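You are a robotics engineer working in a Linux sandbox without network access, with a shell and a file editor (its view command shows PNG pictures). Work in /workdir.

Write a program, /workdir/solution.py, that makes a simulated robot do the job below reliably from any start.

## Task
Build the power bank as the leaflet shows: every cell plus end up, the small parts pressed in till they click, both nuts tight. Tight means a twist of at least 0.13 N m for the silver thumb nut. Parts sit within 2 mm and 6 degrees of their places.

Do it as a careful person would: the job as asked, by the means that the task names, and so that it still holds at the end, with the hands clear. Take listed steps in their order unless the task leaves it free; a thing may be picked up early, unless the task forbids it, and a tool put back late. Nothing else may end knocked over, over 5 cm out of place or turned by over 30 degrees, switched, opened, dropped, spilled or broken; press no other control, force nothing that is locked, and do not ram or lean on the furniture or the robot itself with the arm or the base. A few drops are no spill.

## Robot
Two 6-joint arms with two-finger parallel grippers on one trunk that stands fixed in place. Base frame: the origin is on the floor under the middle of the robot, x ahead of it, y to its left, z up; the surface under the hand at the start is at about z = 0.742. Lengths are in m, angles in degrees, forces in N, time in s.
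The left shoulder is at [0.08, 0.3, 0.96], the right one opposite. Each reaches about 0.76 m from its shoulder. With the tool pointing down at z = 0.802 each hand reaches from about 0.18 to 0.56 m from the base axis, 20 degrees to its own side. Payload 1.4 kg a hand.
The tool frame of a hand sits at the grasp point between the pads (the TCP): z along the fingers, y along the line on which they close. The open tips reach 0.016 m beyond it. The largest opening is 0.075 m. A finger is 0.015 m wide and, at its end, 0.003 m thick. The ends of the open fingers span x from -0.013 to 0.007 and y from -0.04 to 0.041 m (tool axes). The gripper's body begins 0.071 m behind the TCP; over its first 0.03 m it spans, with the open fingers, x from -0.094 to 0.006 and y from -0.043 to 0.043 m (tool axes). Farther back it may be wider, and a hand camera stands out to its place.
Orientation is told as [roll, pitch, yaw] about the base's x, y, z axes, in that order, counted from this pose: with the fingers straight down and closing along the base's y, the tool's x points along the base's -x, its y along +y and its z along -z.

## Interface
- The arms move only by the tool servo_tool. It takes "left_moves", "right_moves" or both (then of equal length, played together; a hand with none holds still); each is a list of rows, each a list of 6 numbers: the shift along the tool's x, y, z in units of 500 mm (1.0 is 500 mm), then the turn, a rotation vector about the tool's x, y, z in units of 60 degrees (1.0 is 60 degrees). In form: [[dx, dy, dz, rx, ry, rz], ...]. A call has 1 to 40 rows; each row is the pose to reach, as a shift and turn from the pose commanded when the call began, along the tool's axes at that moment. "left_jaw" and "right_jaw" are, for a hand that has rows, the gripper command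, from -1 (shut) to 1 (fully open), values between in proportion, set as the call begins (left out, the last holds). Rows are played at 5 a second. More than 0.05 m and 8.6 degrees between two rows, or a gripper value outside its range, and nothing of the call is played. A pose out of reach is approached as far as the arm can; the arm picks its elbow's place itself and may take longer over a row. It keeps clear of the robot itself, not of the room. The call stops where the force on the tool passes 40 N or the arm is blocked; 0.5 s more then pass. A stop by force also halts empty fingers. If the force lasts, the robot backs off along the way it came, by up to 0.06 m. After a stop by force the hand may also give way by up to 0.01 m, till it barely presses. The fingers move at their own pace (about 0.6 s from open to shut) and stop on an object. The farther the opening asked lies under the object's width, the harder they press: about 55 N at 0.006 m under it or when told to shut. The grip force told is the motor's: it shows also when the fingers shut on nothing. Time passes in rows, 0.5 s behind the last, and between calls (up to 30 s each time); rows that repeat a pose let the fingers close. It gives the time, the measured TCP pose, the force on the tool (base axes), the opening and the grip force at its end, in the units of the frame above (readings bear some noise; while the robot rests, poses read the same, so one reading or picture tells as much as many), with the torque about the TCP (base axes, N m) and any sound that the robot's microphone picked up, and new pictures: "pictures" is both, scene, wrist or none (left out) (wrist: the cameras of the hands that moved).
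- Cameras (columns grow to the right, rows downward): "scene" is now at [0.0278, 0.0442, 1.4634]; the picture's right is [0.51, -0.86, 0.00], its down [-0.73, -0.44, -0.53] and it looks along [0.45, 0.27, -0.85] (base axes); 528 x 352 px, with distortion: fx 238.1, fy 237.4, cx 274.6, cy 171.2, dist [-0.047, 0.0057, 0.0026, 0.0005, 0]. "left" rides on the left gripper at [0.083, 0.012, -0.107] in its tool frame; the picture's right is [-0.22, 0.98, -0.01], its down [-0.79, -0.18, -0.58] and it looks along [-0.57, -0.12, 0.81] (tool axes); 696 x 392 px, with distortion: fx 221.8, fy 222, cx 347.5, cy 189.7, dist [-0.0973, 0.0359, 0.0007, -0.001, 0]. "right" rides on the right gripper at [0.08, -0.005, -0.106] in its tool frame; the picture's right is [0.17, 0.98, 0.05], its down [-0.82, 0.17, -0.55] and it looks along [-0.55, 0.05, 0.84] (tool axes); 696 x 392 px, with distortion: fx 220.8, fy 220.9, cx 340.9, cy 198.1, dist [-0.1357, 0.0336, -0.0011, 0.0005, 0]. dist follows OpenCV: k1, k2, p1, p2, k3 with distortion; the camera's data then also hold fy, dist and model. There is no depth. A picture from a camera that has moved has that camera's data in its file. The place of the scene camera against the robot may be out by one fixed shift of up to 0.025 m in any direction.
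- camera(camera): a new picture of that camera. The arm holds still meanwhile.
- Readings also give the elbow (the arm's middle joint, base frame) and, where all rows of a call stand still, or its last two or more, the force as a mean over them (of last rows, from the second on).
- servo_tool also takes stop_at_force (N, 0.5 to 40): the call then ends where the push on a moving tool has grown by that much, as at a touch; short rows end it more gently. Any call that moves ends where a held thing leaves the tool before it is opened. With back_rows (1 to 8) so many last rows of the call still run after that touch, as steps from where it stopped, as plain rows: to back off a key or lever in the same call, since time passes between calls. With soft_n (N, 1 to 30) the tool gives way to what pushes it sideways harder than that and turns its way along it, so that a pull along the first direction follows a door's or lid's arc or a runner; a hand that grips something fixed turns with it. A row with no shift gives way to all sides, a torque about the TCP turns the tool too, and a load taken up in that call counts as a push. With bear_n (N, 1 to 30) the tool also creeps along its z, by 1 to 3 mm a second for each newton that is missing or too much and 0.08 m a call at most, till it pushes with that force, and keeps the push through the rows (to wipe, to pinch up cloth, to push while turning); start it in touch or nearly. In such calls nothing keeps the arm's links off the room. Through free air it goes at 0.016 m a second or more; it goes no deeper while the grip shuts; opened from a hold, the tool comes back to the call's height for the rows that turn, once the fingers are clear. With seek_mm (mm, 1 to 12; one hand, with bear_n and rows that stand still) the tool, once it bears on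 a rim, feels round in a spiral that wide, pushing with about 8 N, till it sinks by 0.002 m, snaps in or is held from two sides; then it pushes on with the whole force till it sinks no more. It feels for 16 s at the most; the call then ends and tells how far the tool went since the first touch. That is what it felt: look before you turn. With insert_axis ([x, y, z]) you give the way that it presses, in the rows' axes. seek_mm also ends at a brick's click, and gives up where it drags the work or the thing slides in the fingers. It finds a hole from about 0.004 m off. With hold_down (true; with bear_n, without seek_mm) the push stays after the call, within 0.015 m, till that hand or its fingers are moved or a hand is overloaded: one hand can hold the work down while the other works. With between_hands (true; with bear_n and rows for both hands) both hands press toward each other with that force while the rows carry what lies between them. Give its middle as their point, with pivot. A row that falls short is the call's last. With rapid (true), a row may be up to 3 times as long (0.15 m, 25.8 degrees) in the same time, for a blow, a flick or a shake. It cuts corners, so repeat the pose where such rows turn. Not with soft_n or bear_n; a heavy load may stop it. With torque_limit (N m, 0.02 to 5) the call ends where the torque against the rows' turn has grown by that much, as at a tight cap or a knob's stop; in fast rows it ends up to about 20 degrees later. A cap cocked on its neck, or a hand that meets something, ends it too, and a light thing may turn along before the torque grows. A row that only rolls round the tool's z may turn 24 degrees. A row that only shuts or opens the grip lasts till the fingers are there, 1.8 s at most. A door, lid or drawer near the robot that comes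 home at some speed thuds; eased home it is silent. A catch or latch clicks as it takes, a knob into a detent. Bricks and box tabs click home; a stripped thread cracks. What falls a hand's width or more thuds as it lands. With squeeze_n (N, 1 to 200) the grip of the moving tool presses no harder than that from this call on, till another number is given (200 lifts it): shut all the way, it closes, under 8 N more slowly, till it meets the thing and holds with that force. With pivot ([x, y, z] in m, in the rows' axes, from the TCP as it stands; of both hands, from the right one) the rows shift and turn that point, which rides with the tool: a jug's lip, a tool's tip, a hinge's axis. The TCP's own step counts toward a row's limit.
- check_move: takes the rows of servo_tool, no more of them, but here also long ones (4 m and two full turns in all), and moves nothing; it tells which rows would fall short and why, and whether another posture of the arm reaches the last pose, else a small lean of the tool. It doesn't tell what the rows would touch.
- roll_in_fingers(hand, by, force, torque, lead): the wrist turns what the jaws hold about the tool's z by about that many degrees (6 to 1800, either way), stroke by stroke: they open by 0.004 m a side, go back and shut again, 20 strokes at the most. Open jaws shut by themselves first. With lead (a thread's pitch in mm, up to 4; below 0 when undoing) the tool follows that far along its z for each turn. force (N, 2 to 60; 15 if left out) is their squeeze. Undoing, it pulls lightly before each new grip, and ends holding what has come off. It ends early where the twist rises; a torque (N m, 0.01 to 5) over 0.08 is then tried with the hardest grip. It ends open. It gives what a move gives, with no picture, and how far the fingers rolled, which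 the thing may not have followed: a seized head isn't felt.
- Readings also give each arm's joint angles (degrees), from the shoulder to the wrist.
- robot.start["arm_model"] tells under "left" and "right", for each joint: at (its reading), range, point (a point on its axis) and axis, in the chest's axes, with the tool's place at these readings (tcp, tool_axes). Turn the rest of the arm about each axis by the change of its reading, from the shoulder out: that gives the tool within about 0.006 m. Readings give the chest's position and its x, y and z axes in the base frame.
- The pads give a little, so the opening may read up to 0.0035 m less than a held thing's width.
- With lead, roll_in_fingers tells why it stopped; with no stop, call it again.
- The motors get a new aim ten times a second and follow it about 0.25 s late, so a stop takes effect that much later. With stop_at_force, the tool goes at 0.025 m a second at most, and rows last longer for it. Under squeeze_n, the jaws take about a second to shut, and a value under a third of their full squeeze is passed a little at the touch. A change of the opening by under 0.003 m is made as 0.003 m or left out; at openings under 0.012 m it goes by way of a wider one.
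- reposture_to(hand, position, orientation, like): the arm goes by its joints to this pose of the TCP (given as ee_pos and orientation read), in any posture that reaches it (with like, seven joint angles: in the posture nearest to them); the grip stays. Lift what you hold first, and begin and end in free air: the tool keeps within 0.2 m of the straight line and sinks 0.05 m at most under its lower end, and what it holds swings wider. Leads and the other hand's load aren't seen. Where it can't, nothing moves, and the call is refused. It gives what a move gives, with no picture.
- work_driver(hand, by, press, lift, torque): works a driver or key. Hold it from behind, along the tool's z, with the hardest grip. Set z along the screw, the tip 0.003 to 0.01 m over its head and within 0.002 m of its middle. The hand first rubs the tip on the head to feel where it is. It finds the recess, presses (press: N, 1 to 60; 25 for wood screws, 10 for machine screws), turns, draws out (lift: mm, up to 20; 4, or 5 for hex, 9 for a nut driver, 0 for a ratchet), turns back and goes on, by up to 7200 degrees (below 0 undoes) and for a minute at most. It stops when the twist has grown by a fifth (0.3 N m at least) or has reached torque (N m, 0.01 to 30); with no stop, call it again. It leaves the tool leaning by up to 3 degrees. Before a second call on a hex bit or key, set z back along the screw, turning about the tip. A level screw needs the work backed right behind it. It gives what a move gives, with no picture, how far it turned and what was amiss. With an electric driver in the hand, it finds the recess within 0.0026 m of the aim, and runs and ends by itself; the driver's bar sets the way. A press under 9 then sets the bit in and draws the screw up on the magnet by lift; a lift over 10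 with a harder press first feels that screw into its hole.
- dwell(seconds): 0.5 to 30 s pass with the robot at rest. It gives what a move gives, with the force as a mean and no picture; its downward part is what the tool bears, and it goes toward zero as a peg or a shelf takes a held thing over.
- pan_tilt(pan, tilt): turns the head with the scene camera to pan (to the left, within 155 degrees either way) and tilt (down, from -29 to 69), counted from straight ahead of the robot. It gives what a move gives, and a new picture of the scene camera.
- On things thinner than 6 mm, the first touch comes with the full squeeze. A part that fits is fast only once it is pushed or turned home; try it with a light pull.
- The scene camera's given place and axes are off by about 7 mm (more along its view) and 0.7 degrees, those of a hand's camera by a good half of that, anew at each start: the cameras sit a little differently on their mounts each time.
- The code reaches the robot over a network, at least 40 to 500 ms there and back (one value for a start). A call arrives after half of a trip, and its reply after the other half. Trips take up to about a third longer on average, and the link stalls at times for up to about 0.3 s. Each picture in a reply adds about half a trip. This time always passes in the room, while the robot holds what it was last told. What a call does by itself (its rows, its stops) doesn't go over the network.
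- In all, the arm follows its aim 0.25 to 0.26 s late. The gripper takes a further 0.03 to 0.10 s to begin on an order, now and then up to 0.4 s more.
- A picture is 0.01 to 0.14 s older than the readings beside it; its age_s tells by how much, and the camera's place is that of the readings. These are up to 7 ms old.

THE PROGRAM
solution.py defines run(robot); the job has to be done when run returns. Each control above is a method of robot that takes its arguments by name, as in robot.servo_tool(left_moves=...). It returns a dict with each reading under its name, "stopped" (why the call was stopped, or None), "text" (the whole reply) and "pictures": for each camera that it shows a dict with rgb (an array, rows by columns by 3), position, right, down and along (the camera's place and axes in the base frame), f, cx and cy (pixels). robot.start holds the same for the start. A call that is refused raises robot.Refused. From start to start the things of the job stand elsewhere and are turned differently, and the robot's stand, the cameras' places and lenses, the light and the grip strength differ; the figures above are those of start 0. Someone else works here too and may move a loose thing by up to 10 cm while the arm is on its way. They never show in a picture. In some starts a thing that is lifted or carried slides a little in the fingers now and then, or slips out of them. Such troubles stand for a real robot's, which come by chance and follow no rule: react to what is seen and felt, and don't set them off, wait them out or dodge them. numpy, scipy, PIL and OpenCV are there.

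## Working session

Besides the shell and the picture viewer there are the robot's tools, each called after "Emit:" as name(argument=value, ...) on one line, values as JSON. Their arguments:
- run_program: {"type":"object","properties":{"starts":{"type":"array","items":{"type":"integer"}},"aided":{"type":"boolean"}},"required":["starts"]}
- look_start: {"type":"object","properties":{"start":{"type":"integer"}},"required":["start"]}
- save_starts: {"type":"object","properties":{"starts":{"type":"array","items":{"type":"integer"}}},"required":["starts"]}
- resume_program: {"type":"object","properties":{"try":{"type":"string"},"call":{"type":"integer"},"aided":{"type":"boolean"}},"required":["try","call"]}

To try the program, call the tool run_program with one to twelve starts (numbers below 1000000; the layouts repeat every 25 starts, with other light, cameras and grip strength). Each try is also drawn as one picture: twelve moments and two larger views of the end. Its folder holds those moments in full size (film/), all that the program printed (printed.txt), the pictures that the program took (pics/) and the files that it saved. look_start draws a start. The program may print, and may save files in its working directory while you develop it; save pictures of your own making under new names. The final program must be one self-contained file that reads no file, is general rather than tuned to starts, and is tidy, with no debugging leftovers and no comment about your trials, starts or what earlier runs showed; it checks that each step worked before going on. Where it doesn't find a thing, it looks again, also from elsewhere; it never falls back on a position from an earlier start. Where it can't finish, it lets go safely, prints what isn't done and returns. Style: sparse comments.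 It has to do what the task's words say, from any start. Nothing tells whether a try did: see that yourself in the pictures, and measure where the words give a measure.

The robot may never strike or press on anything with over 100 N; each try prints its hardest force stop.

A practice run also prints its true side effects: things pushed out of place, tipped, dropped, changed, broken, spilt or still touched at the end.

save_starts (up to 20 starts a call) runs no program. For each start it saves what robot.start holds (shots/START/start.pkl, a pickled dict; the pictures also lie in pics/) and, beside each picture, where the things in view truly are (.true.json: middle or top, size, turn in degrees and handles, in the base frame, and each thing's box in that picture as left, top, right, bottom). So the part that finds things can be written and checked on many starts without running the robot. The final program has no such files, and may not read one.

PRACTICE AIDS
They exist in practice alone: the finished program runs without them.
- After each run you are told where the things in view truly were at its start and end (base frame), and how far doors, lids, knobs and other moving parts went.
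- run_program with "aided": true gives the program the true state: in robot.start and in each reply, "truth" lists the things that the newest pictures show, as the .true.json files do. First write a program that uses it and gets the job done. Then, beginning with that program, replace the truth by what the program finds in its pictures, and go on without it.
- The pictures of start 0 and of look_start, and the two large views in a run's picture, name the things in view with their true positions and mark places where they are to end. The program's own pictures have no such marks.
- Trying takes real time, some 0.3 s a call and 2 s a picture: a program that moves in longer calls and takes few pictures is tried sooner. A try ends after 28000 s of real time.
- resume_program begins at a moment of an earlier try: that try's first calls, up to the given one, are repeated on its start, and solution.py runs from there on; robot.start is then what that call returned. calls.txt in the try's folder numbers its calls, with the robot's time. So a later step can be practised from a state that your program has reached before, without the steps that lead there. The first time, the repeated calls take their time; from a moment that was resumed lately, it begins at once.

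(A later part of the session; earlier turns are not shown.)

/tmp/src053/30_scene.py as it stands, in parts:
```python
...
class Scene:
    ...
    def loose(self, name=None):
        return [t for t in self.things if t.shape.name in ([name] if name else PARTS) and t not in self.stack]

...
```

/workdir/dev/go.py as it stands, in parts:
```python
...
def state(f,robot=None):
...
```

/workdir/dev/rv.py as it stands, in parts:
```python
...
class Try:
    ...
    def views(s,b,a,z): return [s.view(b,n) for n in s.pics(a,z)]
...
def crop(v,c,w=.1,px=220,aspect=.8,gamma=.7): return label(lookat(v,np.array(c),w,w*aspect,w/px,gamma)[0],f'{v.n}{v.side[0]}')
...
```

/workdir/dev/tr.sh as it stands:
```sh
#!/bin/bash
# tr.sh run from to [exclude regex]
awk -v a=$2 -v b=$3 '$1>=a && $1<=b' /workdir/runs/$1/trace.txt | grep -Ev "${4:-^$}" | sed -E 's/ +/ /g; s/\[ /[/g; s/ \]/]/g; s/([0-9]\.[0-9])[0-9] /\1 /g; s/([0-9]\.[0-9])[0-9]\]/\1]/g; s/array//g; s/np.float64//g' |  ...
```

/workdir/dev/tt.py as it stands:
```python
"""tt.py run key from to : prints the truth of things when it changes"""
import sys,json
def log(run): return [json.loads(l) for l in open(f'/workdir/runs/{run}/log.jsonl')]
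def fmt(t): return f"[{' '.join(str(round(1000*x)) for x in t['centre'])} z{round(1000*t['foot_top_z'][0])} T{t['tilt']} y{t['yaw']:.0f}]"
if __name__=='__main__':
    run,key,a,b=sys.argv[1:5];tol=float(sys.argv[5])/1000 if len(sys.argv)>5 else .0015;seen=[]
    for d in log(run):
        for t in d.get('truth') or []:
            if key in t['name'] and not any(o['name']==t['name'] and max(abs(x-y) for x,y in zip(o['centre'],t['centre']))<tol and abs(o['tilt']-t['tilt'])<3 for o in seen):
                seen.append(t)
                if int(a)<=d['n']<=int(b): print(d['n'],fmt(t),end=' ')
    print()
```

```bash
cd /workdir; W=130 dev/tr.sh 053_start301 440 640 'trim|miss|lies' | cut -c1-110| head -70; python dev/tt.py 053_start301 board 0 910 3;  python dev/tt.py 053_start301 "mat" 0 910 3; python dev/tt.py 053_start301 chip 0 910 3
```

```text
441 depth [-0.0 0.7 -4.2 0.3 0.1 -0.1] [-4.8 -1.4 -0.3] stir
444 gauge [-2.7 -1.2 0.4 -0.7 2.4 0.0] [65] 0.8 (([-0.05, 0.18, 0.0]), 0.69, [42, 63], (0.27))
444 driven 2.6 11.0 2.4
448 inspect green cell [-0.8 0.0 0.4 0.0 0.2 -1.] [64, 42, 38] 0.6 0
448 ADV 7 green cell t 1192 cpu 105
448 ADV 8 contact plate t 1192 cpu 105
448 plan contact plate [645.2 173.7 744.2] left 7.5 35
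452 seen [0.2 -0.1 0.5] 0.6 0.9 58
463 sunk [-2.3 0.3 -4.6]
464 seen [-0.4 -0.7 -0.0] 0.0 0.1 16
466 gap 45.1 45.0
467 gauge [-0.4 -0.1 -0.2 -0.3 0.6 1.0] [42] 0.6 None
467 ADV 8 contact plate t 1248 cpu 106
474 gauge [-3.9 -0.1 0.4 -0.9 8.2 -0.1] [47, 46] 0.8 (([-0.44, -0.52, 0.5]), 0.7, [276, 113], (0.4))
484 depth [-1.1 0.3 4.7 1.0 0.3 -0.0] [-3.4 0.4 5.4] stir
487 depth [-4.1 -0.4 4.8 0.6 1. -0.2] [-3.3 1. 2.7] stir
492 gauge [-3.6 -0.0 -3.9 0.7 4.1 -0.3] [46, 43] 0.7 (([-0.19, -1.42, -0.1]), 0.33, [261, 114], (0.39))
502 depth [-1.1 1.8 3.5 0.0 0.2 -0.2] [-1.9 0.5 5.1] stir
505 depth [4.7 8.9 -8.6 0.2 0.6 0.6] [-3.2 1.3 2.8] stir
511 gauge [0.4 0.0 1.6 0.8 3.6 0.1] [45, 45] 0.7 (([0.1 , 0.52, -0.8]), 0.27, [272, 66], (0.37))
517 depth [9.4 5.8 -9.4 0.2 -0.0 0.7] [-0.6 0.8 2.8] stir
521 depth [7.4 6.1 -7.6 0.2 0.9 0.5] [-1.5 0.1 1.7] stir
526 gauge [-0.9 0.0 2.5 1.7 0.6 0.3] [39, 31] 0.6 (([-0.24, -0.62, 0.8]), 0.71, [261, 97], (0.34))
538 depth [-0.0 -2.6 -3.4 -3.0 2.0 -0.2] [-7.2 1.8 0.1] stir
541 depth [-1.9 -1.7 -4.3 -3.2 2.5 -0.1] [1.1 0.1 -0.3] stir
548 gauge [-1.3 0.1 3.4 0.3 -1.8 0.4] [37, 32] 0.8 (([0.11, 0.34, 0.1]), 0.74, [263, 73], (0.32))
566 depth [0.1 -1.2 -3.2 -2.0 0.0 -0.4] [-2.7 1.1 -0.2] stir
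572 gauge [-0.4 0.0 4.1 -0.8 3.0 0.1] [56, 49] 0.8 (([-0.23, -0.04, -0.4]), 0.63, [264, 118], (0.4))
572 driven 1.9 2.3 6.4
576 inspect contact plate [0.3 -0.0 1.2 -1.9 1.0 -0.1] [45, 43, 39] 0.4 0
576 ADV 8 contact plate t 1566 cpu 117
576 ADV 9 charge board t 1566 cpu 117
576 plan charge board [572.5 190.6 743.2] left 2.5 15
580 seen [1.7 1.4 -0.3] 0.0 0.1 65
580 TROUBLE the charge board is no longer where it was 
580 ADV 9 charge board t 1590 cpu 118
593 found [(charge board, 10), (charge board, 8)]
593 found [(charge board, 18), (charge board, 14)]
593 ADV 9 charge board t 1653 cpu 126
601 review top plate [535.6 361.7 745.9] 1 0.23
601 TROUBLE the top plate was not what it seemed 
601 ADV 9 charge board t 1696 cpu 128
609 review lamp chip [575.0 60.0 751.4] 0 0.02
609 TROUBLE the lamp chip was not what it seemed 
609 ADV 9 charge board t 1737 cpu 131
615 review button [426.9 58.7 734.5] 1 0.32
615 ADV 9 charge board t 1756 cpu 133
623 review port block [331.5 158.9 735.7] 1 0.26
623 TROUBLE the port block was not what it seemed 
623 ADV 9 charge board t 1795 cpu 135
636 found [(top plate, 18), (top plate, 14)]
636 found [(charge board, 6), (charge board, 5)]
636 found [(lamp chip, 24), (lamp chip, 20)]
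636 found [(port block, 61), (port block, 30)]
636 found [(top plate, 46), (top plate, 37)]
636 found [(charge board, 11), (charge board, 7)]
636 found [(lamp chip, 31), (lamp chip, 25)]
636 ADV 9 charge board t 1862 cpu 159
0 [576 189 748 z745 T0 y105] 465 [571 187 748 z745 T0 y105] 466 [570 175 748 z745 T0 y111] 468 [463 214 736 z733 T179 y27] 

0 [590 61 748 z745 T0 y70] 465 [587 60 748 z745 T0 y70] 466 [594 53 746 z738 T26 y76] 468 [441 158 743 z733 T90 y-6] 
```

View /workdir/runs/053_start301/film.png

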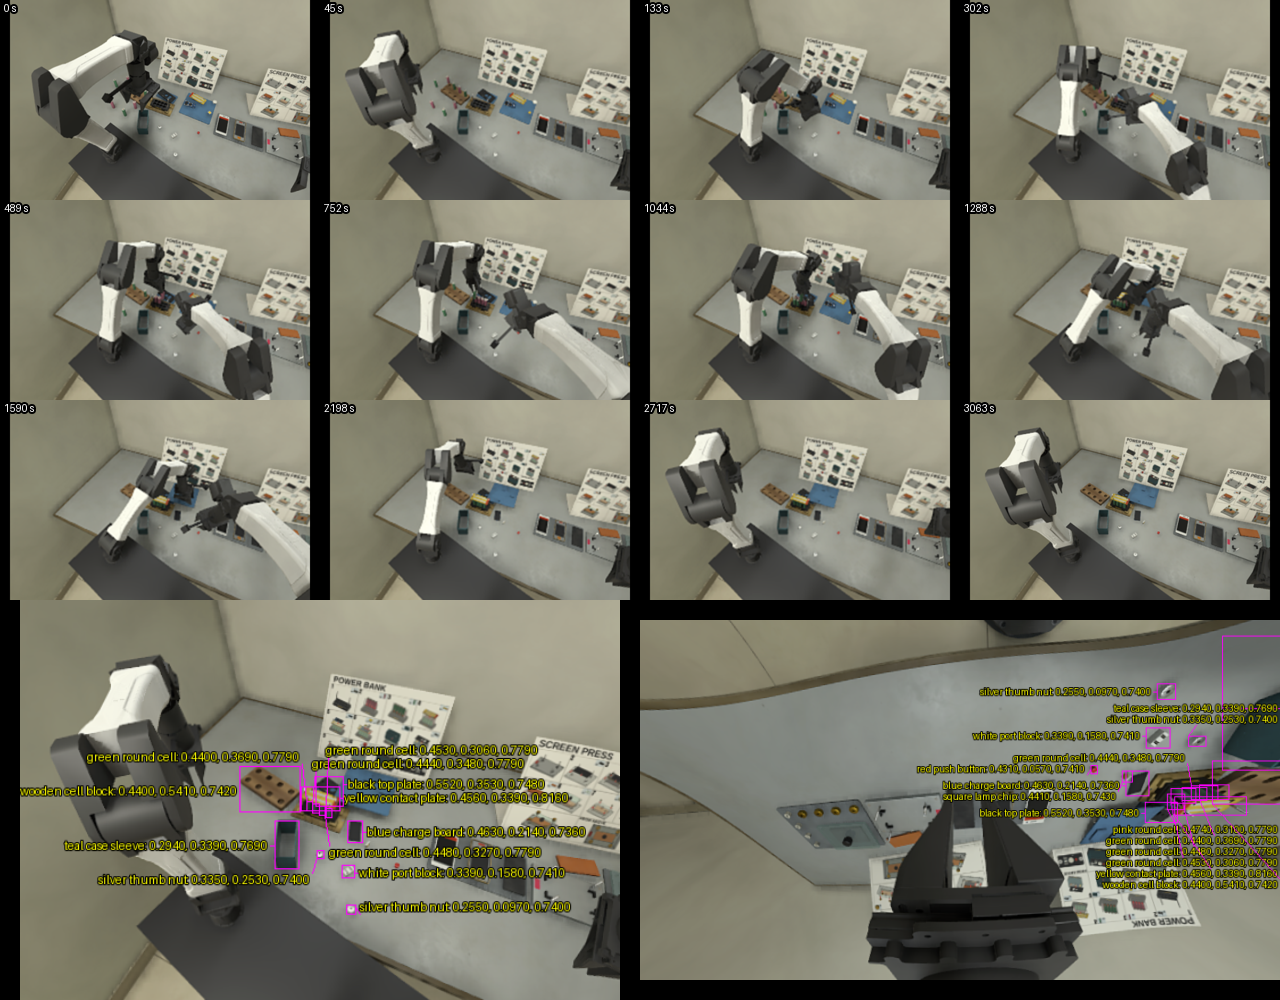

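```bash
cd /workdir && W=130 dev/tr.sh 053_start301 448 468 'xxx' | cut -c1-110; python dev/tt.py 053_start301 contact 0 480 1; grep -h sunk runs/053*/trace.txt | tr -s ' ' | cut -d' ' -f3- | tr '\n' ' '; grep -hc "  gap" runs/053*/trace.txt | paste -sd+ | bc; dev/r <<'E'
t=Try('053.301');b=t.state(448);p=b.scene.loose('contact plate')[0];c=p.middle
out([crop(v,c,.22,450) for v in t.views(b,449,467)][-6:])
E
```

```text
448 inspect green cell [-0.8 0.0 0.4 0.0 0.2 -1.] [64, 42, 38] 0.6 0
448 ADV 7 green cell t 1192 cpu 105
448 ADV 8 contact plate t 1192 cpu 105
448 plan contact plate [645.2 173.7 744.2] left 7.5 35
452 seen [0.2 -0.1 0.5] 0.6 0.9 58
454 miss [3.1 0.7 4.3] 7.3 31
456 miss [-0.5 -0.7 -0.9] 1.6 18
458 miss [1.4 0.5 3.0] 5.1 26
460 miss [0.1 1.0 -1.7] 1.1 26
462 miss [5.0 -0.6 11.6] 1.2 40
463 sunk [-2.3 0.3 -4.6]
464 seen [-0.4 -0.7 -0.0] 0.0 0.1 16
466 gap 45.1 45.0
467 gauge [-0.4 -0.1 -0.2 -0.3 0.6 1.0] [42] 0.6 None
467 ADV 8 contact plate t 1248 cpu 106
0 [649 172 748 z745 T0 y86] 453 [648 172 748 z745 T0 y88] 455 [650 171 748 z745 T0 y97] 466 [650 168 748 z745 T0 y110] 468 [584 218 900 z852 T51 y40] 469 [456 345 869 z862 T5 y-78] 470 [455 344 854 z846 T5 y-78] 475 [456 337 853 z845 T5 y-77] 477 [466 330 844 z835 T6 y-76] 479 [467 330 844 z835 T6 y-75] 
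[ 0.91 -1.15 0.58] [-0.6 0.93 0.13] [-2.31 0.35 -4.66] [-0.75 -1.1 -0.14] [-0.57 -0.35 -1.95] [-1.14 -1.24 -1.06] [ 1.18 1.37 -0.29] [0.7 1.84 0.18] [-2.58 -0.06 -4.93] [-0.29 0.05 -0.37] [0.07 0.97 0.31] [ 0.47 0.81 -1.11] [ 0.39 -2.38 -0.59] [ 4.23 -1.83 -1.67] [-2.34 0.43 -2.29] [-0.78 0.8 0.27] [-3.51 2.15 -3.96] [ -4.61 -3.42 -11.81] [-23.28 -10.2 -4.02] [-1.62 0.38 -2.98] [ 0.11 0.68 -0.96] [ 0.3 -2.09 -2.41] [-0.08 -1.95 -2.42] [-1.8 -0.25 -0.28] [-0.49 2.38 -0.25] [ -2.24 0.99 -13.43] [-1.58 -0.47 -3.97] [ 0.96 0.16 -0.33] [-0.69 -0.43 -0.59] [-0.13 1.91 -0.74] [-0.45 0.04 -2.72] [-0.57 0.34 -0.66] [-0.81 -0.11 0.53] [ 1.47 -0.36 -1.13] [-0.47 -0.18 -1.58] [ 0.29 -4.83 -7.51] [0.57 0.42 0.44] [ 0.69 -0.08 -1.37] [-3.41 -1.85 -0.74] [-1.23 1.49 -4.02] [-2.2 0.07 -0.89] [-0.43 0.38 -0.43] [0.95 0.03 0.55] [-0.28 0.15 0.47] [-0.41 -0.01 0.51] [-1.51 0.48 -0.38] [ 1.29 -1.1 -0.07] [-1.33 0.55 0.24] [ 2.32 -0.52 5.2 ] [ 0.42 -1.48 -0.1 ] [-0.49 -1.93 1.26] [-1.09 0.48 -1.28] [-1.64 0.67 -0.47] [-0.5 0.94 0.64] [-0.35 -0.84 -0.31] [-0.4 -0.16 0.43] [ 0.71 -1.37 0.43] [1.67 0.03 3.91] [-0.08 -0.76 -1.89] [-1.42 -1.67 -1.25] [ 0.46 -0.16 0.19] [ 0.87 -2.08 0.83] [1.15 0.2 0.22] [-1.21 -0.06 -1.39] [ 0.1 1.59 -0.95] [-1.88 0.34 -3.31] [-2.4 2.03 -1.97] [-0.44 0.03 -0.71] [ 0.16 -0.69 0.21] bash: bc: command not found
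```

View /workdir/v/a.png

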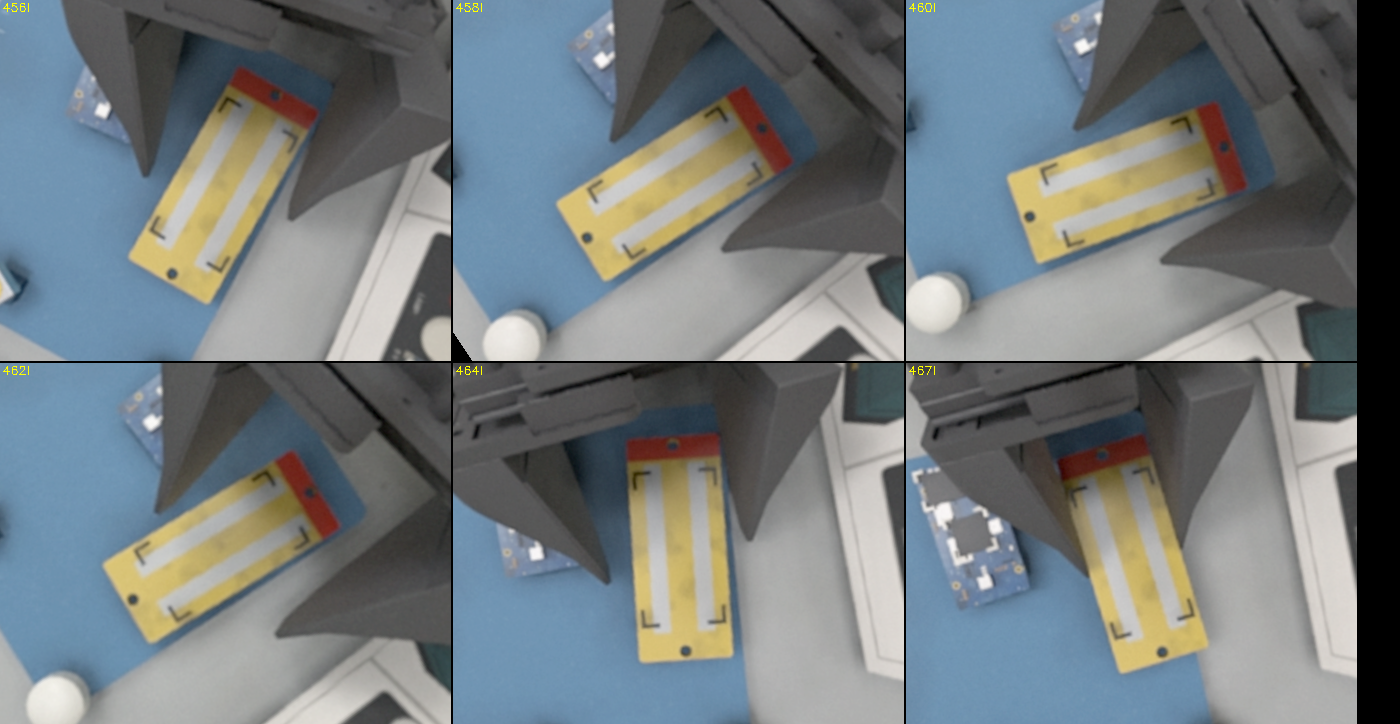

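```bash
cd /workdir && ls src dev && wc -l src/* && cat src/40_arm.py src/50_rig.py
```

```text
dev:
__pycache__
an1.py
an2.py
an3.py
an4.py
an5.py
an6.py
an7.py
build.py
ch.py
d.py
data.py
det.py
ed.py
en.py
env.py
exp_hook.py
fake.py
fing.py
fing2.py
fr.py
ga.py
go.py
grasp_nestle.bak
gv.py
ks.py
lag.py
lib0.py
mc.py
mem.py
mk.py
plan.py
r
rat.py
rec.py
refit.py
rv.py
sfm.py
sfm2.py
side.py
sl.py
sm.py
sol_dev.py
sp.py
st.py
survey_old.py
t1.py
t10.py
t11.py
t12.py
t2.py
t3.py
t4.py
t5.py
t6.py
t7.py
t8.py
t9.py
th2.pkl
top.py
tr.sh
tt.py
watchdog.sh
x1.py

src:
00_geom.py
02_calib.py
05_shape.py
10_view.py
20_map.py
25_fit.py
30_scene.py
40_arm.py
50_rig.py
60_grasp.py
70_job.py
   172 src/00_geom.py
    45 src/02_calib.py
   302 src/05_shape.py
   173 src/10_view.py
   226 src/20_map.py
   176 src/25_fit.py
   329 src/30_scene.py
   164 src/40_arm.py
   231 src/50_rig.py
   618 src/60_grasp.py
   337 src/70_job.py
  2773 total


# ---------------------------------------------------------------- moving an arm

SHOULDER_ONLY, WRIST_ONLY = np.eye(6)[1], np.arange(6) > 2


class Arm:
    """An arm driven joint by joint. Its angles are true ones, unless they are called readings."""

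    STICTION = DEG * np.array([0.4, 1.0, -0.9, 0.65, 0.6, 0.55])
    DRAG = DEG * np.array([0.25, 0.8, 0.52, 0.47, 0.46, 0.42])
    STIFFNESS = np.array([75, 70, 70, 15, 10, 10])

    def __init__(self, robot, side):
        self.robot, self.side, self.outward = robot, side, 1 if side == "left" else -1
        self.base = np.array([0.06, 0.3 * self.outward, 0.96])
        self.read(robot.start)
        self.command, self.aim = self.read_pose, self.reading
        self.calibration = Calibration(self.base, inv(self.read_pose) @ camera_pose(robot.start["pictures"][side]))
        self.lens = Lens(robot.start["pictures"][side])
        self.bias, self.residual = DEG * np.array([0, -0.25, 0, 0, 0, 0]), np.eye(4)
        self.held, self.grip, self.width, self.heard, self.view = None, None, 0.0, "", None
        self.rest, self.partner, self.sure_grip = self.reading, None, None

    def read(self, reply):
        angles, s = DEG * np.array(reply[self.side + "_joint angles"]), -self.outward
        self.reading = (angles[[0, 1, 3, 4, 5, 6]] - [0, 0, 0, 0, np.pi / 2, 0]) * [s, 1, 1, 1, s, s]
        R = Rotation.from_euler("xyz", reply[self.side + "_orientation"], degrees=True).as_matrix()
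        self.read_pose = pose(R * [-1, 1, -1], reply[self.side + "_ee_pos"])
        self.gap = reply[self.side + "_finger_gap"]
        self.force, self.torque = np.array(reply[self.side + "_force"]), np.array(reply[self.side + "_ft_torque"])

    @property
    def clicked(self):
        return "snap" in self.heard or "click" in self.heard

    @property
    def q(self):
        return self.reading + self.calibration.error(self.reading)

    @property
    def tool(self):
        return self.tool_at(self.q)

    @property
    def stand(self):
        return shift(*self.calibration.drift(self.reading)) @ self.calibration.stand

    def locate(self):
        self.residual = inv(self.stand @ forward(self.base, self.q)) @ self.view.tool

    def tool_at(self, q):
        return self.stand @ forward(self.base, q) @ self.residual

    def joints(self, T):
        return inverse(self.base, inv(self.stand) @ T @ inv(self.residual))

    def way(self, tools):
        """Joint angles for poses that the tool is to pass without a look, allowing for its drift."""
        drift = self.calibration.drift
        return self.joints(pose(p=drift(self.reading) - drift(self.reading + self.joints(tools) - self.q)) @ tools)

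    def beside(self, centre, aside=55, distance=0.245, lean=10, turn=0, z=1.0):
        """The joints for a pose whose bearing lies outward of the centre's; left to itself, the pose of rest."""
        s = self.outward
        bearing = s * min(s * np.arctan2(*(centre - self.base)[1::-1]) + aside * DEG, (55 if distance < 0.25 else 40) * DEG)
        place = (*(self.base + distance * rot(2, bearing)[:, 0])[:2], z)
        return self.joints(pose(tool_axes(bearing + s * turn * DEG, lean * DEG), place))

    def room(self, q):
        return np.minimum(joint_room(q), joint_room(q - self.calibration.values[:6]))

    def aim_for(self, q):
        return q - self.calibration.error(q - self.calibration.values[:6]) + self.bias

    def line(self, T, step=6 * MM):
        """Joint angles along a straight way of the tool."""
        move = offset(self.tool, T)
        count = int(max(norm(move[:3]), 0.15 * norm(move[3:])) / step) + 1
        return self.joints(self.tool @ nudges(np.linspace(0 * move, move, count + 1)[1:]))

    def towards(self, T):
        """The small joint step that brings the tool to the pose, damped where the arm is stretched."""
        weights = np.repeat([1, 0.15], 3)
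        J = jacobian(self.base, self.q) * weights[:, None]
        error = (offset(self.tool, T).reshape(2, 3) @ self.tool[:3, :3].T).ravel() * weights
        return np.linalg.solve(J.T @ J + 0.025 ** 2 * np.eye(6), J.T @ error)

    def wrist_step(self, miss):
        """The small step of the wrist that best cancels the miss, a function of the joints."""
        q = self.q
        J = np.array([(miss(q + step) - miss(q)) * 1000 for step in np.diag(WRIST_ONLY) / 1000]).T
        return np.linalg.solve(J.T @ J + 1e-4 * np.eye(6), -J.T @ miss(q))

    def swung(self, q, height):
        """The joints after the shoulder alone has raised the tool."""
        return q + SHOULDER_ONLY * height / jacobian(self.base, q)[2, 1]

    def yielding(self, q, point, force):
        """How far the aims must lie beyond the joints to exert the force at the point."""
        return force @ jacobian(self.base, q, point)[:3] / self.STIFFNESS

    def hand(self, gap=None, load=None):
        """Balls that cover the hand, its camera and a load, in the tool's frame."""
        shape, grip = load or (self.held and self.held.shape, self.grip)
        parts = [gripper_balls(round(self.gap if gap is None else gap, 3)), moved(self.calibration.mount, CAMERA_BALLS)]
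        return np.concatenate(parts + ([moved(grip, shape.balls())] if shape else []))

    def balls(self, q, hand):
        T, joints, _ = chain(self.base, q)
        links = [np.c_[np.linspace(joints[k], joints[k + 1], 6), [radius] * 6] for k, radius in ((1, 0.06), (2, 0.06), (3, 0.05))]
        return moved(self.stand, np.concatenate(links + [moved(T @ self.residual, hand)]))

    def play(self, aims, gap=None, **options):
        """Sends the motors through the given aims; returns why that was cut short, if it was."""
        steps, self.view = [(self.aim, self.command)], None
        for aim in aims:
            start, move = steps[-1][0], offset(steps[-1][1], forward(self.base, aim))
            count = int(max(norm(move[:3]) / 0.028, norm(move[3:]) / (8 * DEG), abs(aim - start)[:5].max() / (4 * DEG))) + 1
            steps += [(a, forward(self.base, a)) for a in np.linspace(start, aim, count + 1)[1:]]
        if gap is not None:
            options[self.side + "_jaw"] = float(np.clip(gap / 0.0375 - 1, -1, 1))
        for k in range(1, len(steps), 40):
            rows = [(offset(self.command, T) / np.repeat([0.5, 60 * DEG], 3)).tolist() for _, T in steps[k:k + 40]]
            reply = self.robot.servo_tool(**{self.side + "_moves": rows}, **options)
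            self.aim, self.command = steps[k:k + 40][-1]
            self.read(reply)
            self.heard += str(reply.get("heard") or "")
            if reply["stopped"] or "out of reach" in reply["text"]:
                trace("STOP", reply["stopped"], reply["text"].partition("out of reach")[2][:150])
                self.let_up(reply)
                return reply["stopped"] or f"the {self.side} arm fell short"
        return None

    def let_up(self, reply):
        """Commands the pose that is read, so that the command is known again."""
        for arm in (self, self.partner)[:2 if reply["stopped"] else 1]:
            arm.read(reply)
            arm.aim, arm.command = arm.reading, arm.read_pose
        with contextlib.suppress(self.robot.Refused):
            self.read(self.robot.reposture_to(hand=self.side, position=reply[self.side + "_ee_pos"],
                                              orientation=reply[self.side + "_orientation"],
                                              like=reply[self.side + "_joint angles"]))

    def trail(self, path):
        """Aims that lead the joints along the path in spite of their friction."""
        path = np.array([self.q, *path])
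        leads = self.DRAG * np.tanh((path[1:] - path[np.maximum(np.arange(len(path) - 1) - 4, 0)]) / (0.3 * DEG))
        return [self.aim_for(q) - self.bias / 2 + lead for q, lead in zip(path[1:], leads)]

    def shiver(self, aim, joints=1.0, size=2.2, count=14):
        """A fading shiver, which leaves sticky joints at their aim."""
        return [aim + k * self.STICTION * joints for k in np.linspace(size, 0.6, count) * (-1) ** np.arange(count)] + [aim]

    def stir(self, aim, size, count=24):
        """A trembling of all joints about the aim, by which a part finds its way in."""
        swell = size * np.sin(np.linspace(0.5, np.pi, count)) ** 0.5
        phases = np.arange(count)[:, None] * [1.3, 3.1, 2.6, 1.9, 1.5, 2.2] + RANDOM.uniform(0, 7, 6)
        return aim + swell[:, None] * np.sin(phases) * self.STICTION * [0.7, 1, 0.7, 1, 1, 1]

    def picture(self):
        picture = self.robot.camera(camera=self.side)["pictures"][self.side]
        return View(picture, self.calibration, self.reading, self.gap)


# ---------------------------------------------------------------- two arms in the room

class Rig:
    """Moves both arms clear of things and of each other, and looks with their cameras."""

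    CRUISE, CHEST_EDGE = 0.135, (0.145, 0.965)
    # Bearing from the work, distance from the shoulder, lean, turn and height of the first looks.
    SURVEY = [(55, 0.30, 5, 0, 0.93), (45, 0.46, 30, -20, 0.96), (22, 0.50, 25, -60, 0.92), (10, 0.42, -10, -95, 0.92),
              (20, 0.33, 0, 0, 0.98), (0, 0.36, 10, 50, 0.92), (-8, 0.46, 15, 85, 0.92), (-20, 0.45, 25, 35, 0.96),
              (0, 0.52, 40, 10, 0.925), (8, 0.40, 25, -10, 0.92)]

    def __init__(self, robot):
        self.robot, self.arms, self.scene = robot, [Arm(robot, side) for side in ("left", "right")], None
        self.arms[1].partner, self.arms[0].partner = self.arms
        self.lost, self.leads, self.unsure, self.focus, self.in_the_way = [], [], [], None, None

    def work_centre(self, ahead):
        """Roughly the middle of the work, which lies to the left of the large blue mat."""
        view = View(self.robot.camera(camera="scene")["pictures"]["scene"])
        tone = (view.rgb + 4.0) / np.median(view.rgb[100:250, 150:380] + 4.0, axis=(0, 1))
        v, u = np.nonzero((tone[..., 2] > 1.6 * tone[..., 0]) & (tone[..., 2] > 0.5))
        blue = view.on_level(np.c_[u, v], TABLE_GUESS)
        blue = blue[norm((blue - ahead)[:, :2]) < 0.45]
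        if len(blue) < 300:
            return ahead
        mat = np.median(blue, axis=0)
        return mat + 0.2 * rot(2, 0.6 * np.arctan2(mat[1], mat[0]))[:, 1]

    def survey(self, centre, take):
        """Views from high over the whole work, which both arms take in turn from their rests."""
        views = []
        for arm in self.arms:
            for place in self.SURVEY:
                arm.play([arm.aim_for(arm.beside(centre, *place))] * 3, gap=0.02)
                views.append(take(arm))
            arm.play([arm.aim_for(arm.rest)])
        return views

    def clearance(self, arm, q, hand, skip=()):
        balls = arm.balls(q, hand)
        from_chest = (norm(np.maximum(balls[6:, [0, 2]] - self.CHEST_EDGE, 0)) - balls[6:, 3]).min()
        return min(from_chest, self.scene.clearance(balls, (*skip, *(a.held for a in self.arms))))

    @staticmethod
    def distance_from(arm):
        """A function that tells how far sets of balls are from the arm."""
        theirs = arm.balls(arm.q, arm.hand())
        large, tree = theirs[theirs[:, 3] > 0.02], cKDTree(theirs[:, :3])

        def distance(points, radii):
            to_large = (cdist(points.reshape(-1, 3), large[:, :3]) - large[:, 3]).min(1).reshape(points.shape[:-1])
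            return (np.minimum(to_large, tree.query(points, distance_upper_bound=0.13)[0] - 8 * MM) - radii).min(-1)

        return distance

    def apart(self, arm, hand):
        """A function that tells how far the arm would be from the other one."""
        distance, few = self.distance_from(arm.partner), np.r_[hand[::4], hand[hand[:, 3] > 0.02]]

        def apart(q):
            balls = arm.balls(q, few)
            return distance(balls[:, :3], balls[:, 3])

        return apart

    def rise(self, arm, q, hand, skip=()):
        """A way up to the cruising height, as straight as reach and room allow."""
        path, wanted = [q], min(self.clearance(arm, q, hand, skip), 0.012)
        choices = sorted(itertools.product((1, 0.5), (0, 0.3, 0.7, 1.2, -0.5), (0, 0.6, -0.6), (0, 2, 4, -3)),
                         key=lambda c: 1 - c[0] + abs(c[1]) + 2 * abs(c[2]) + abs(c[3]) / 3)
        while len(path) < 25:
            T = arm.tool_at(path[-1])
            if (moved(T, hand) @ [0, 0, 1, -1]).min() > self.scene.level + self.CRUISE:
                break
            inward, step, best = unit((arm.base - T[:3, 3]) * [1, 1, 0]), min(4 + 2 * len(path), 20) * MM, (-9, None)
            side = np.cross(UP, inward)
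            for up, back, aside, lean in choices:
                turn = about(T[:3, 3], cv2.Rodrigues(side * lean * step)[0])
                q = arm.joints(shift(*step * (up * UP + back * inward + aside * side)) @ turn @ T)
                if arm.room(q) >= min(arm.room(path[-1]), 2 * DEG):
                    best = max(best, (self.clearance(arm, q, hand, skip), q), key=lambda item: item[0])
                    if best[0] > wanted - 0.5 * MM:
                        break
            if best[1] is None:
                best = wanted, path[-1] - 2 * step * SHOULDER_ONLY
            wanted = min(max(wanted, best[0] - 4 * MM), 0.012)
            path.append(best[1])
        return path

    def route(self, arm, goal, hand, skip, tight=False):
        """A free way for the arm, as the part that leaves the work and the rest, or None."""
        def between(a, b):
            return list(np.linspace(a, b, int(abs(b - a).max() / (2.4 * DEG)) + 2)[1:])

        def free(q):
            return (apart(q) > distance and (moved(arm.tool_at(q), hand) @ [0, 0, 1, -1]).min() > self.scene.level + 0.05
                    and self.clearance(arm, q, hand) > room)

        apart = self.apart(arm, hand)
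        distance = min(0.045, apart(arm.q) - 2 * MM)
        up, down = (list(itertools.takewhile(lambda q: apart(q) > distance, self.rise(arm, q, balls, skip)))
                    for q, balls in ((arm.q, arm.hand()), (goal, hand)))
        if not down or not up:
            return None
        room = min(0.02, self.clearance(arm, up[-1], hand) - 2 * MM) if goal is arm.rest else 8 * MM if tight else 0.02
        goals = [(q, down[:k][::-1]) for k, q in enumerate(down) if free(q)]
        tucked = [q + share * (arm.rest - q) * [0, 1, 1, 1, 1, 0] for q in (up[-1], down[-1]) for share in (0.2, 0.5, 1)]
        around = [q + RANDOM.normal(0, size * DEG, 6) for q in (up[-1], down[-1]) for size in np.linspace(4, 25, 15)]
        nodes = (goals or [(down[-1], down[:-1][::-1])]) + [(q, None) for q in tucked + around if arm.room(q) > 0 and free(q)]
        starts = [k for k, q in enumerate(up) if free(q)] or [len(up) - 1]
        queue, reached, order = [], set(), itertools.count()

        def expand(cost, first, path):
            for k, (q, _) in enumerate(nodes):
                total = cost + norm(q - (first + path)[-1])
                heapq.heappush(queue, (total + norm(q - goal), next(order), total, k, first, path))

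        for k in starts:
            expand(norm(up[k] - up[0]), up[:k + 1], [])
        while queue:
            _, _, cost, k, first, path = heapq.heappop(queue)
            steps = between((first + path)[-1], nodes[k][0])
            if k not in reached and all(map(free, steps[:-1])):
                if nodes[k][1] is not None:
                    return first[1:], path + steps + nodes[k][1]
                reached.add(k)
                expand(cost, first, path + steps)
        return None

    def travel(self, arm, goal, gap=None, skip=()):
        hand, other = arm.hand(gap), arm.partner
        way = self.route(arm, goal, hand, skip)
        if way is None and goal is not arm.rest:
            for mover in (other, arm)[::1 if self.route(other, other.rest, other.hand(), ()) else -1]:
                if way is None:
                    self.park(mover)
                    way = self.route(arm, goal, hand, skip)
            way = way or self.route(arm, goal, hand, skip, tight=True)
        if way is None:
            raise Trouble(f"the {arm.side} arm finds no free way")
        up, onward = way
        if up and gap is not None:
            self.follow(arm, arm.trail(up))
            up = []
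        aims = arm.trail(up + onward)
        self.follow(arm, aims + aims[-1:], gap=gap)

    def follow(self, arm, aims, **options):
        arm.partner.view = None
        stopped = arm.play(aims, **options)
        if arm.held and arm.gap < 0.6 * arm.width:
            thing, arm.held = arm.held, None
            thing.T = arm.tool @ arm.grip
            self.lose(thing, "slipped out of the fingers")
        if stopped:
            if "fell short" in stopped:
                self.in_the_way = arm if arm.partner.held else arm.partner
            raise Trouble(stopped)

    def lose(self, thing, how):
        self.scene.things.remove(thing)
        if not thing.dubious:
            self.leads += [(thing.shape.name, place) for place in (thing.middle, thing.origin) if place is not None]
        raise Trouble(f"the {thing} {how}")

    def make_room(self, arm, path):
        if min(map(self.apart(arm, arm.hand()), path)) < 0.04:
            self.park(arm.partner)

    def park(self, arm):
        self.travel(arm, arm.rest)

    def look(self, arm):
        """A placed view from where the arm stands; it also tells where the hand truly is."""
        if arm.view is None:
            view = arm.view = arm.picture()
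            view.mask_hand(2)
            self.scene.landmarks.place(view)
            view.cov = view.cov + np.diag(np.repeat([0.05 * MM, 0.02 * DEG], 3) ** 2)
            if self.focus and view.support < 40:
                anchor(view, self.focus, [thing for thing in self.scene.things if thing is not self.focus])
            arm.locate()
        if arm.held:
            arm.held.T = arm.tool @ arm.grip
        arm.view.hands = self.hand_planes(arm.partner)
        return arm.view

    @staticmethod
    def hand_planes(arm):
        camera = apply(arm.calibration.mount, corners((-0.024, -0.024, -0.04), (0.024, 0.07, 0))[[0, 2, 4, 6, 1, 3, 5, 7]])
        return hull_planes(apply(arm.tool, np.r_[hand_hulls(arm.gap), [camera]])) + [0, 0, 0, 0.5 * MM]

    def watch(self, arm, points, eyes=(), slopes=(25, 60), near=0.13, skip=()):
        """Brings the arm's camera to where it sees the points well, across the sight of the given eyes."""
        middle, lens, hand = points.mean(0), arm.lens, arm.hand()
        own = hull_planes(hand_hulls(arm.gap)) + [0, 0, 0, 8 * MM]
        solids = np.concatenate([self.hand_planes(arm.partner)] + [
            thing.shape.planes(thing.T) - [0, 0, 0, MM] for thing in self.scene.things
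            if thing not in skip and norm(thing.middle - middle) < 0.15 + thing.radius])
        lean, turn, roll, distance, u, v = RANDOM.uniform((-15, -180, -25, near, 0.15, 0.12), (55, 180, 25, 0.4, 0.85, 0.85), (12000, 6)).T
        R = tool_axes(turn * DEG, lean * DEG, roll * DEG)
        sights = apply(arm.calibration.mount, unit(lens.rays(np.c_[u, v] * lens.size)) * distance[:, None])
        tools = np.r_[[arm.tool], pose(R, middle - (R @ sights[..., None])[..., 0])]
        q, cameras = arm.joints(tools), tools @ arm.calibration.mount
        ways = cameras[:, :3, 3] - middle
        slope = np.arcsin(unit(ways)[:, 2]) / DEG
        worth = (arm.room(q) > 5 * DEG) * np.exp(-abs(slope - np.clip(slope, *slopes)) / 15) / np.maximum(norm(ways), near)
        for eye in eyes:
            worth *= norm(np.cross(unit(ways), unit(eye - middle)))
        worth *= (tools[:, 2, 3] > self.scene.level + 0.075) * np.where(np.arange(len(q)), 1, 1.5)
        best, apart, order = (0.0, None), self.apart(arm, hand), np.argsort(-worth)[:np.count_nonzero(worth)][:3000]
        few = np.r_[hand[::40], hand[hand[:, 3] > 0.02], [(*-HAND, 0.05)]]
        spots = apply(tools[order], few[:, :3])
        order = order[(self.distance_from(arm.partner)(spots, few[:, 3]) > 0.065 - 0.02 * (order == 0))
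                      & ~self.scene.inside(spots - 0.02 * UP, None).any(-1)]
        for k in order[:500]:
            if worth[k] <= best[0]:
                break
            uv, eye = lens.project(apply(inv(cameras[k]), points)), cameras[k, :3, 3]
            seen = (abs(uv / lens.size - 0.5) < 0.45).all(1) & ~hidden(eye, points, solids)
            seen &= ~hidden(arm.calibration.mount[:3, 3], apply(inv(tools[k]), points), own)
            if (worth[k] * seen.mean() > best[0] and self.clearance(arm, q[k], hand) > 0.025 - 0.01 * (k == 0)
                    and apart(q[k]) > 0.06 - 0.015 * (k == 0)):
                best = worth[k] * seen.mean(), k
        if best[1] is None:
            return False
        if best[1]:
            self.travel(arm, q[best[1]])
        return True
```

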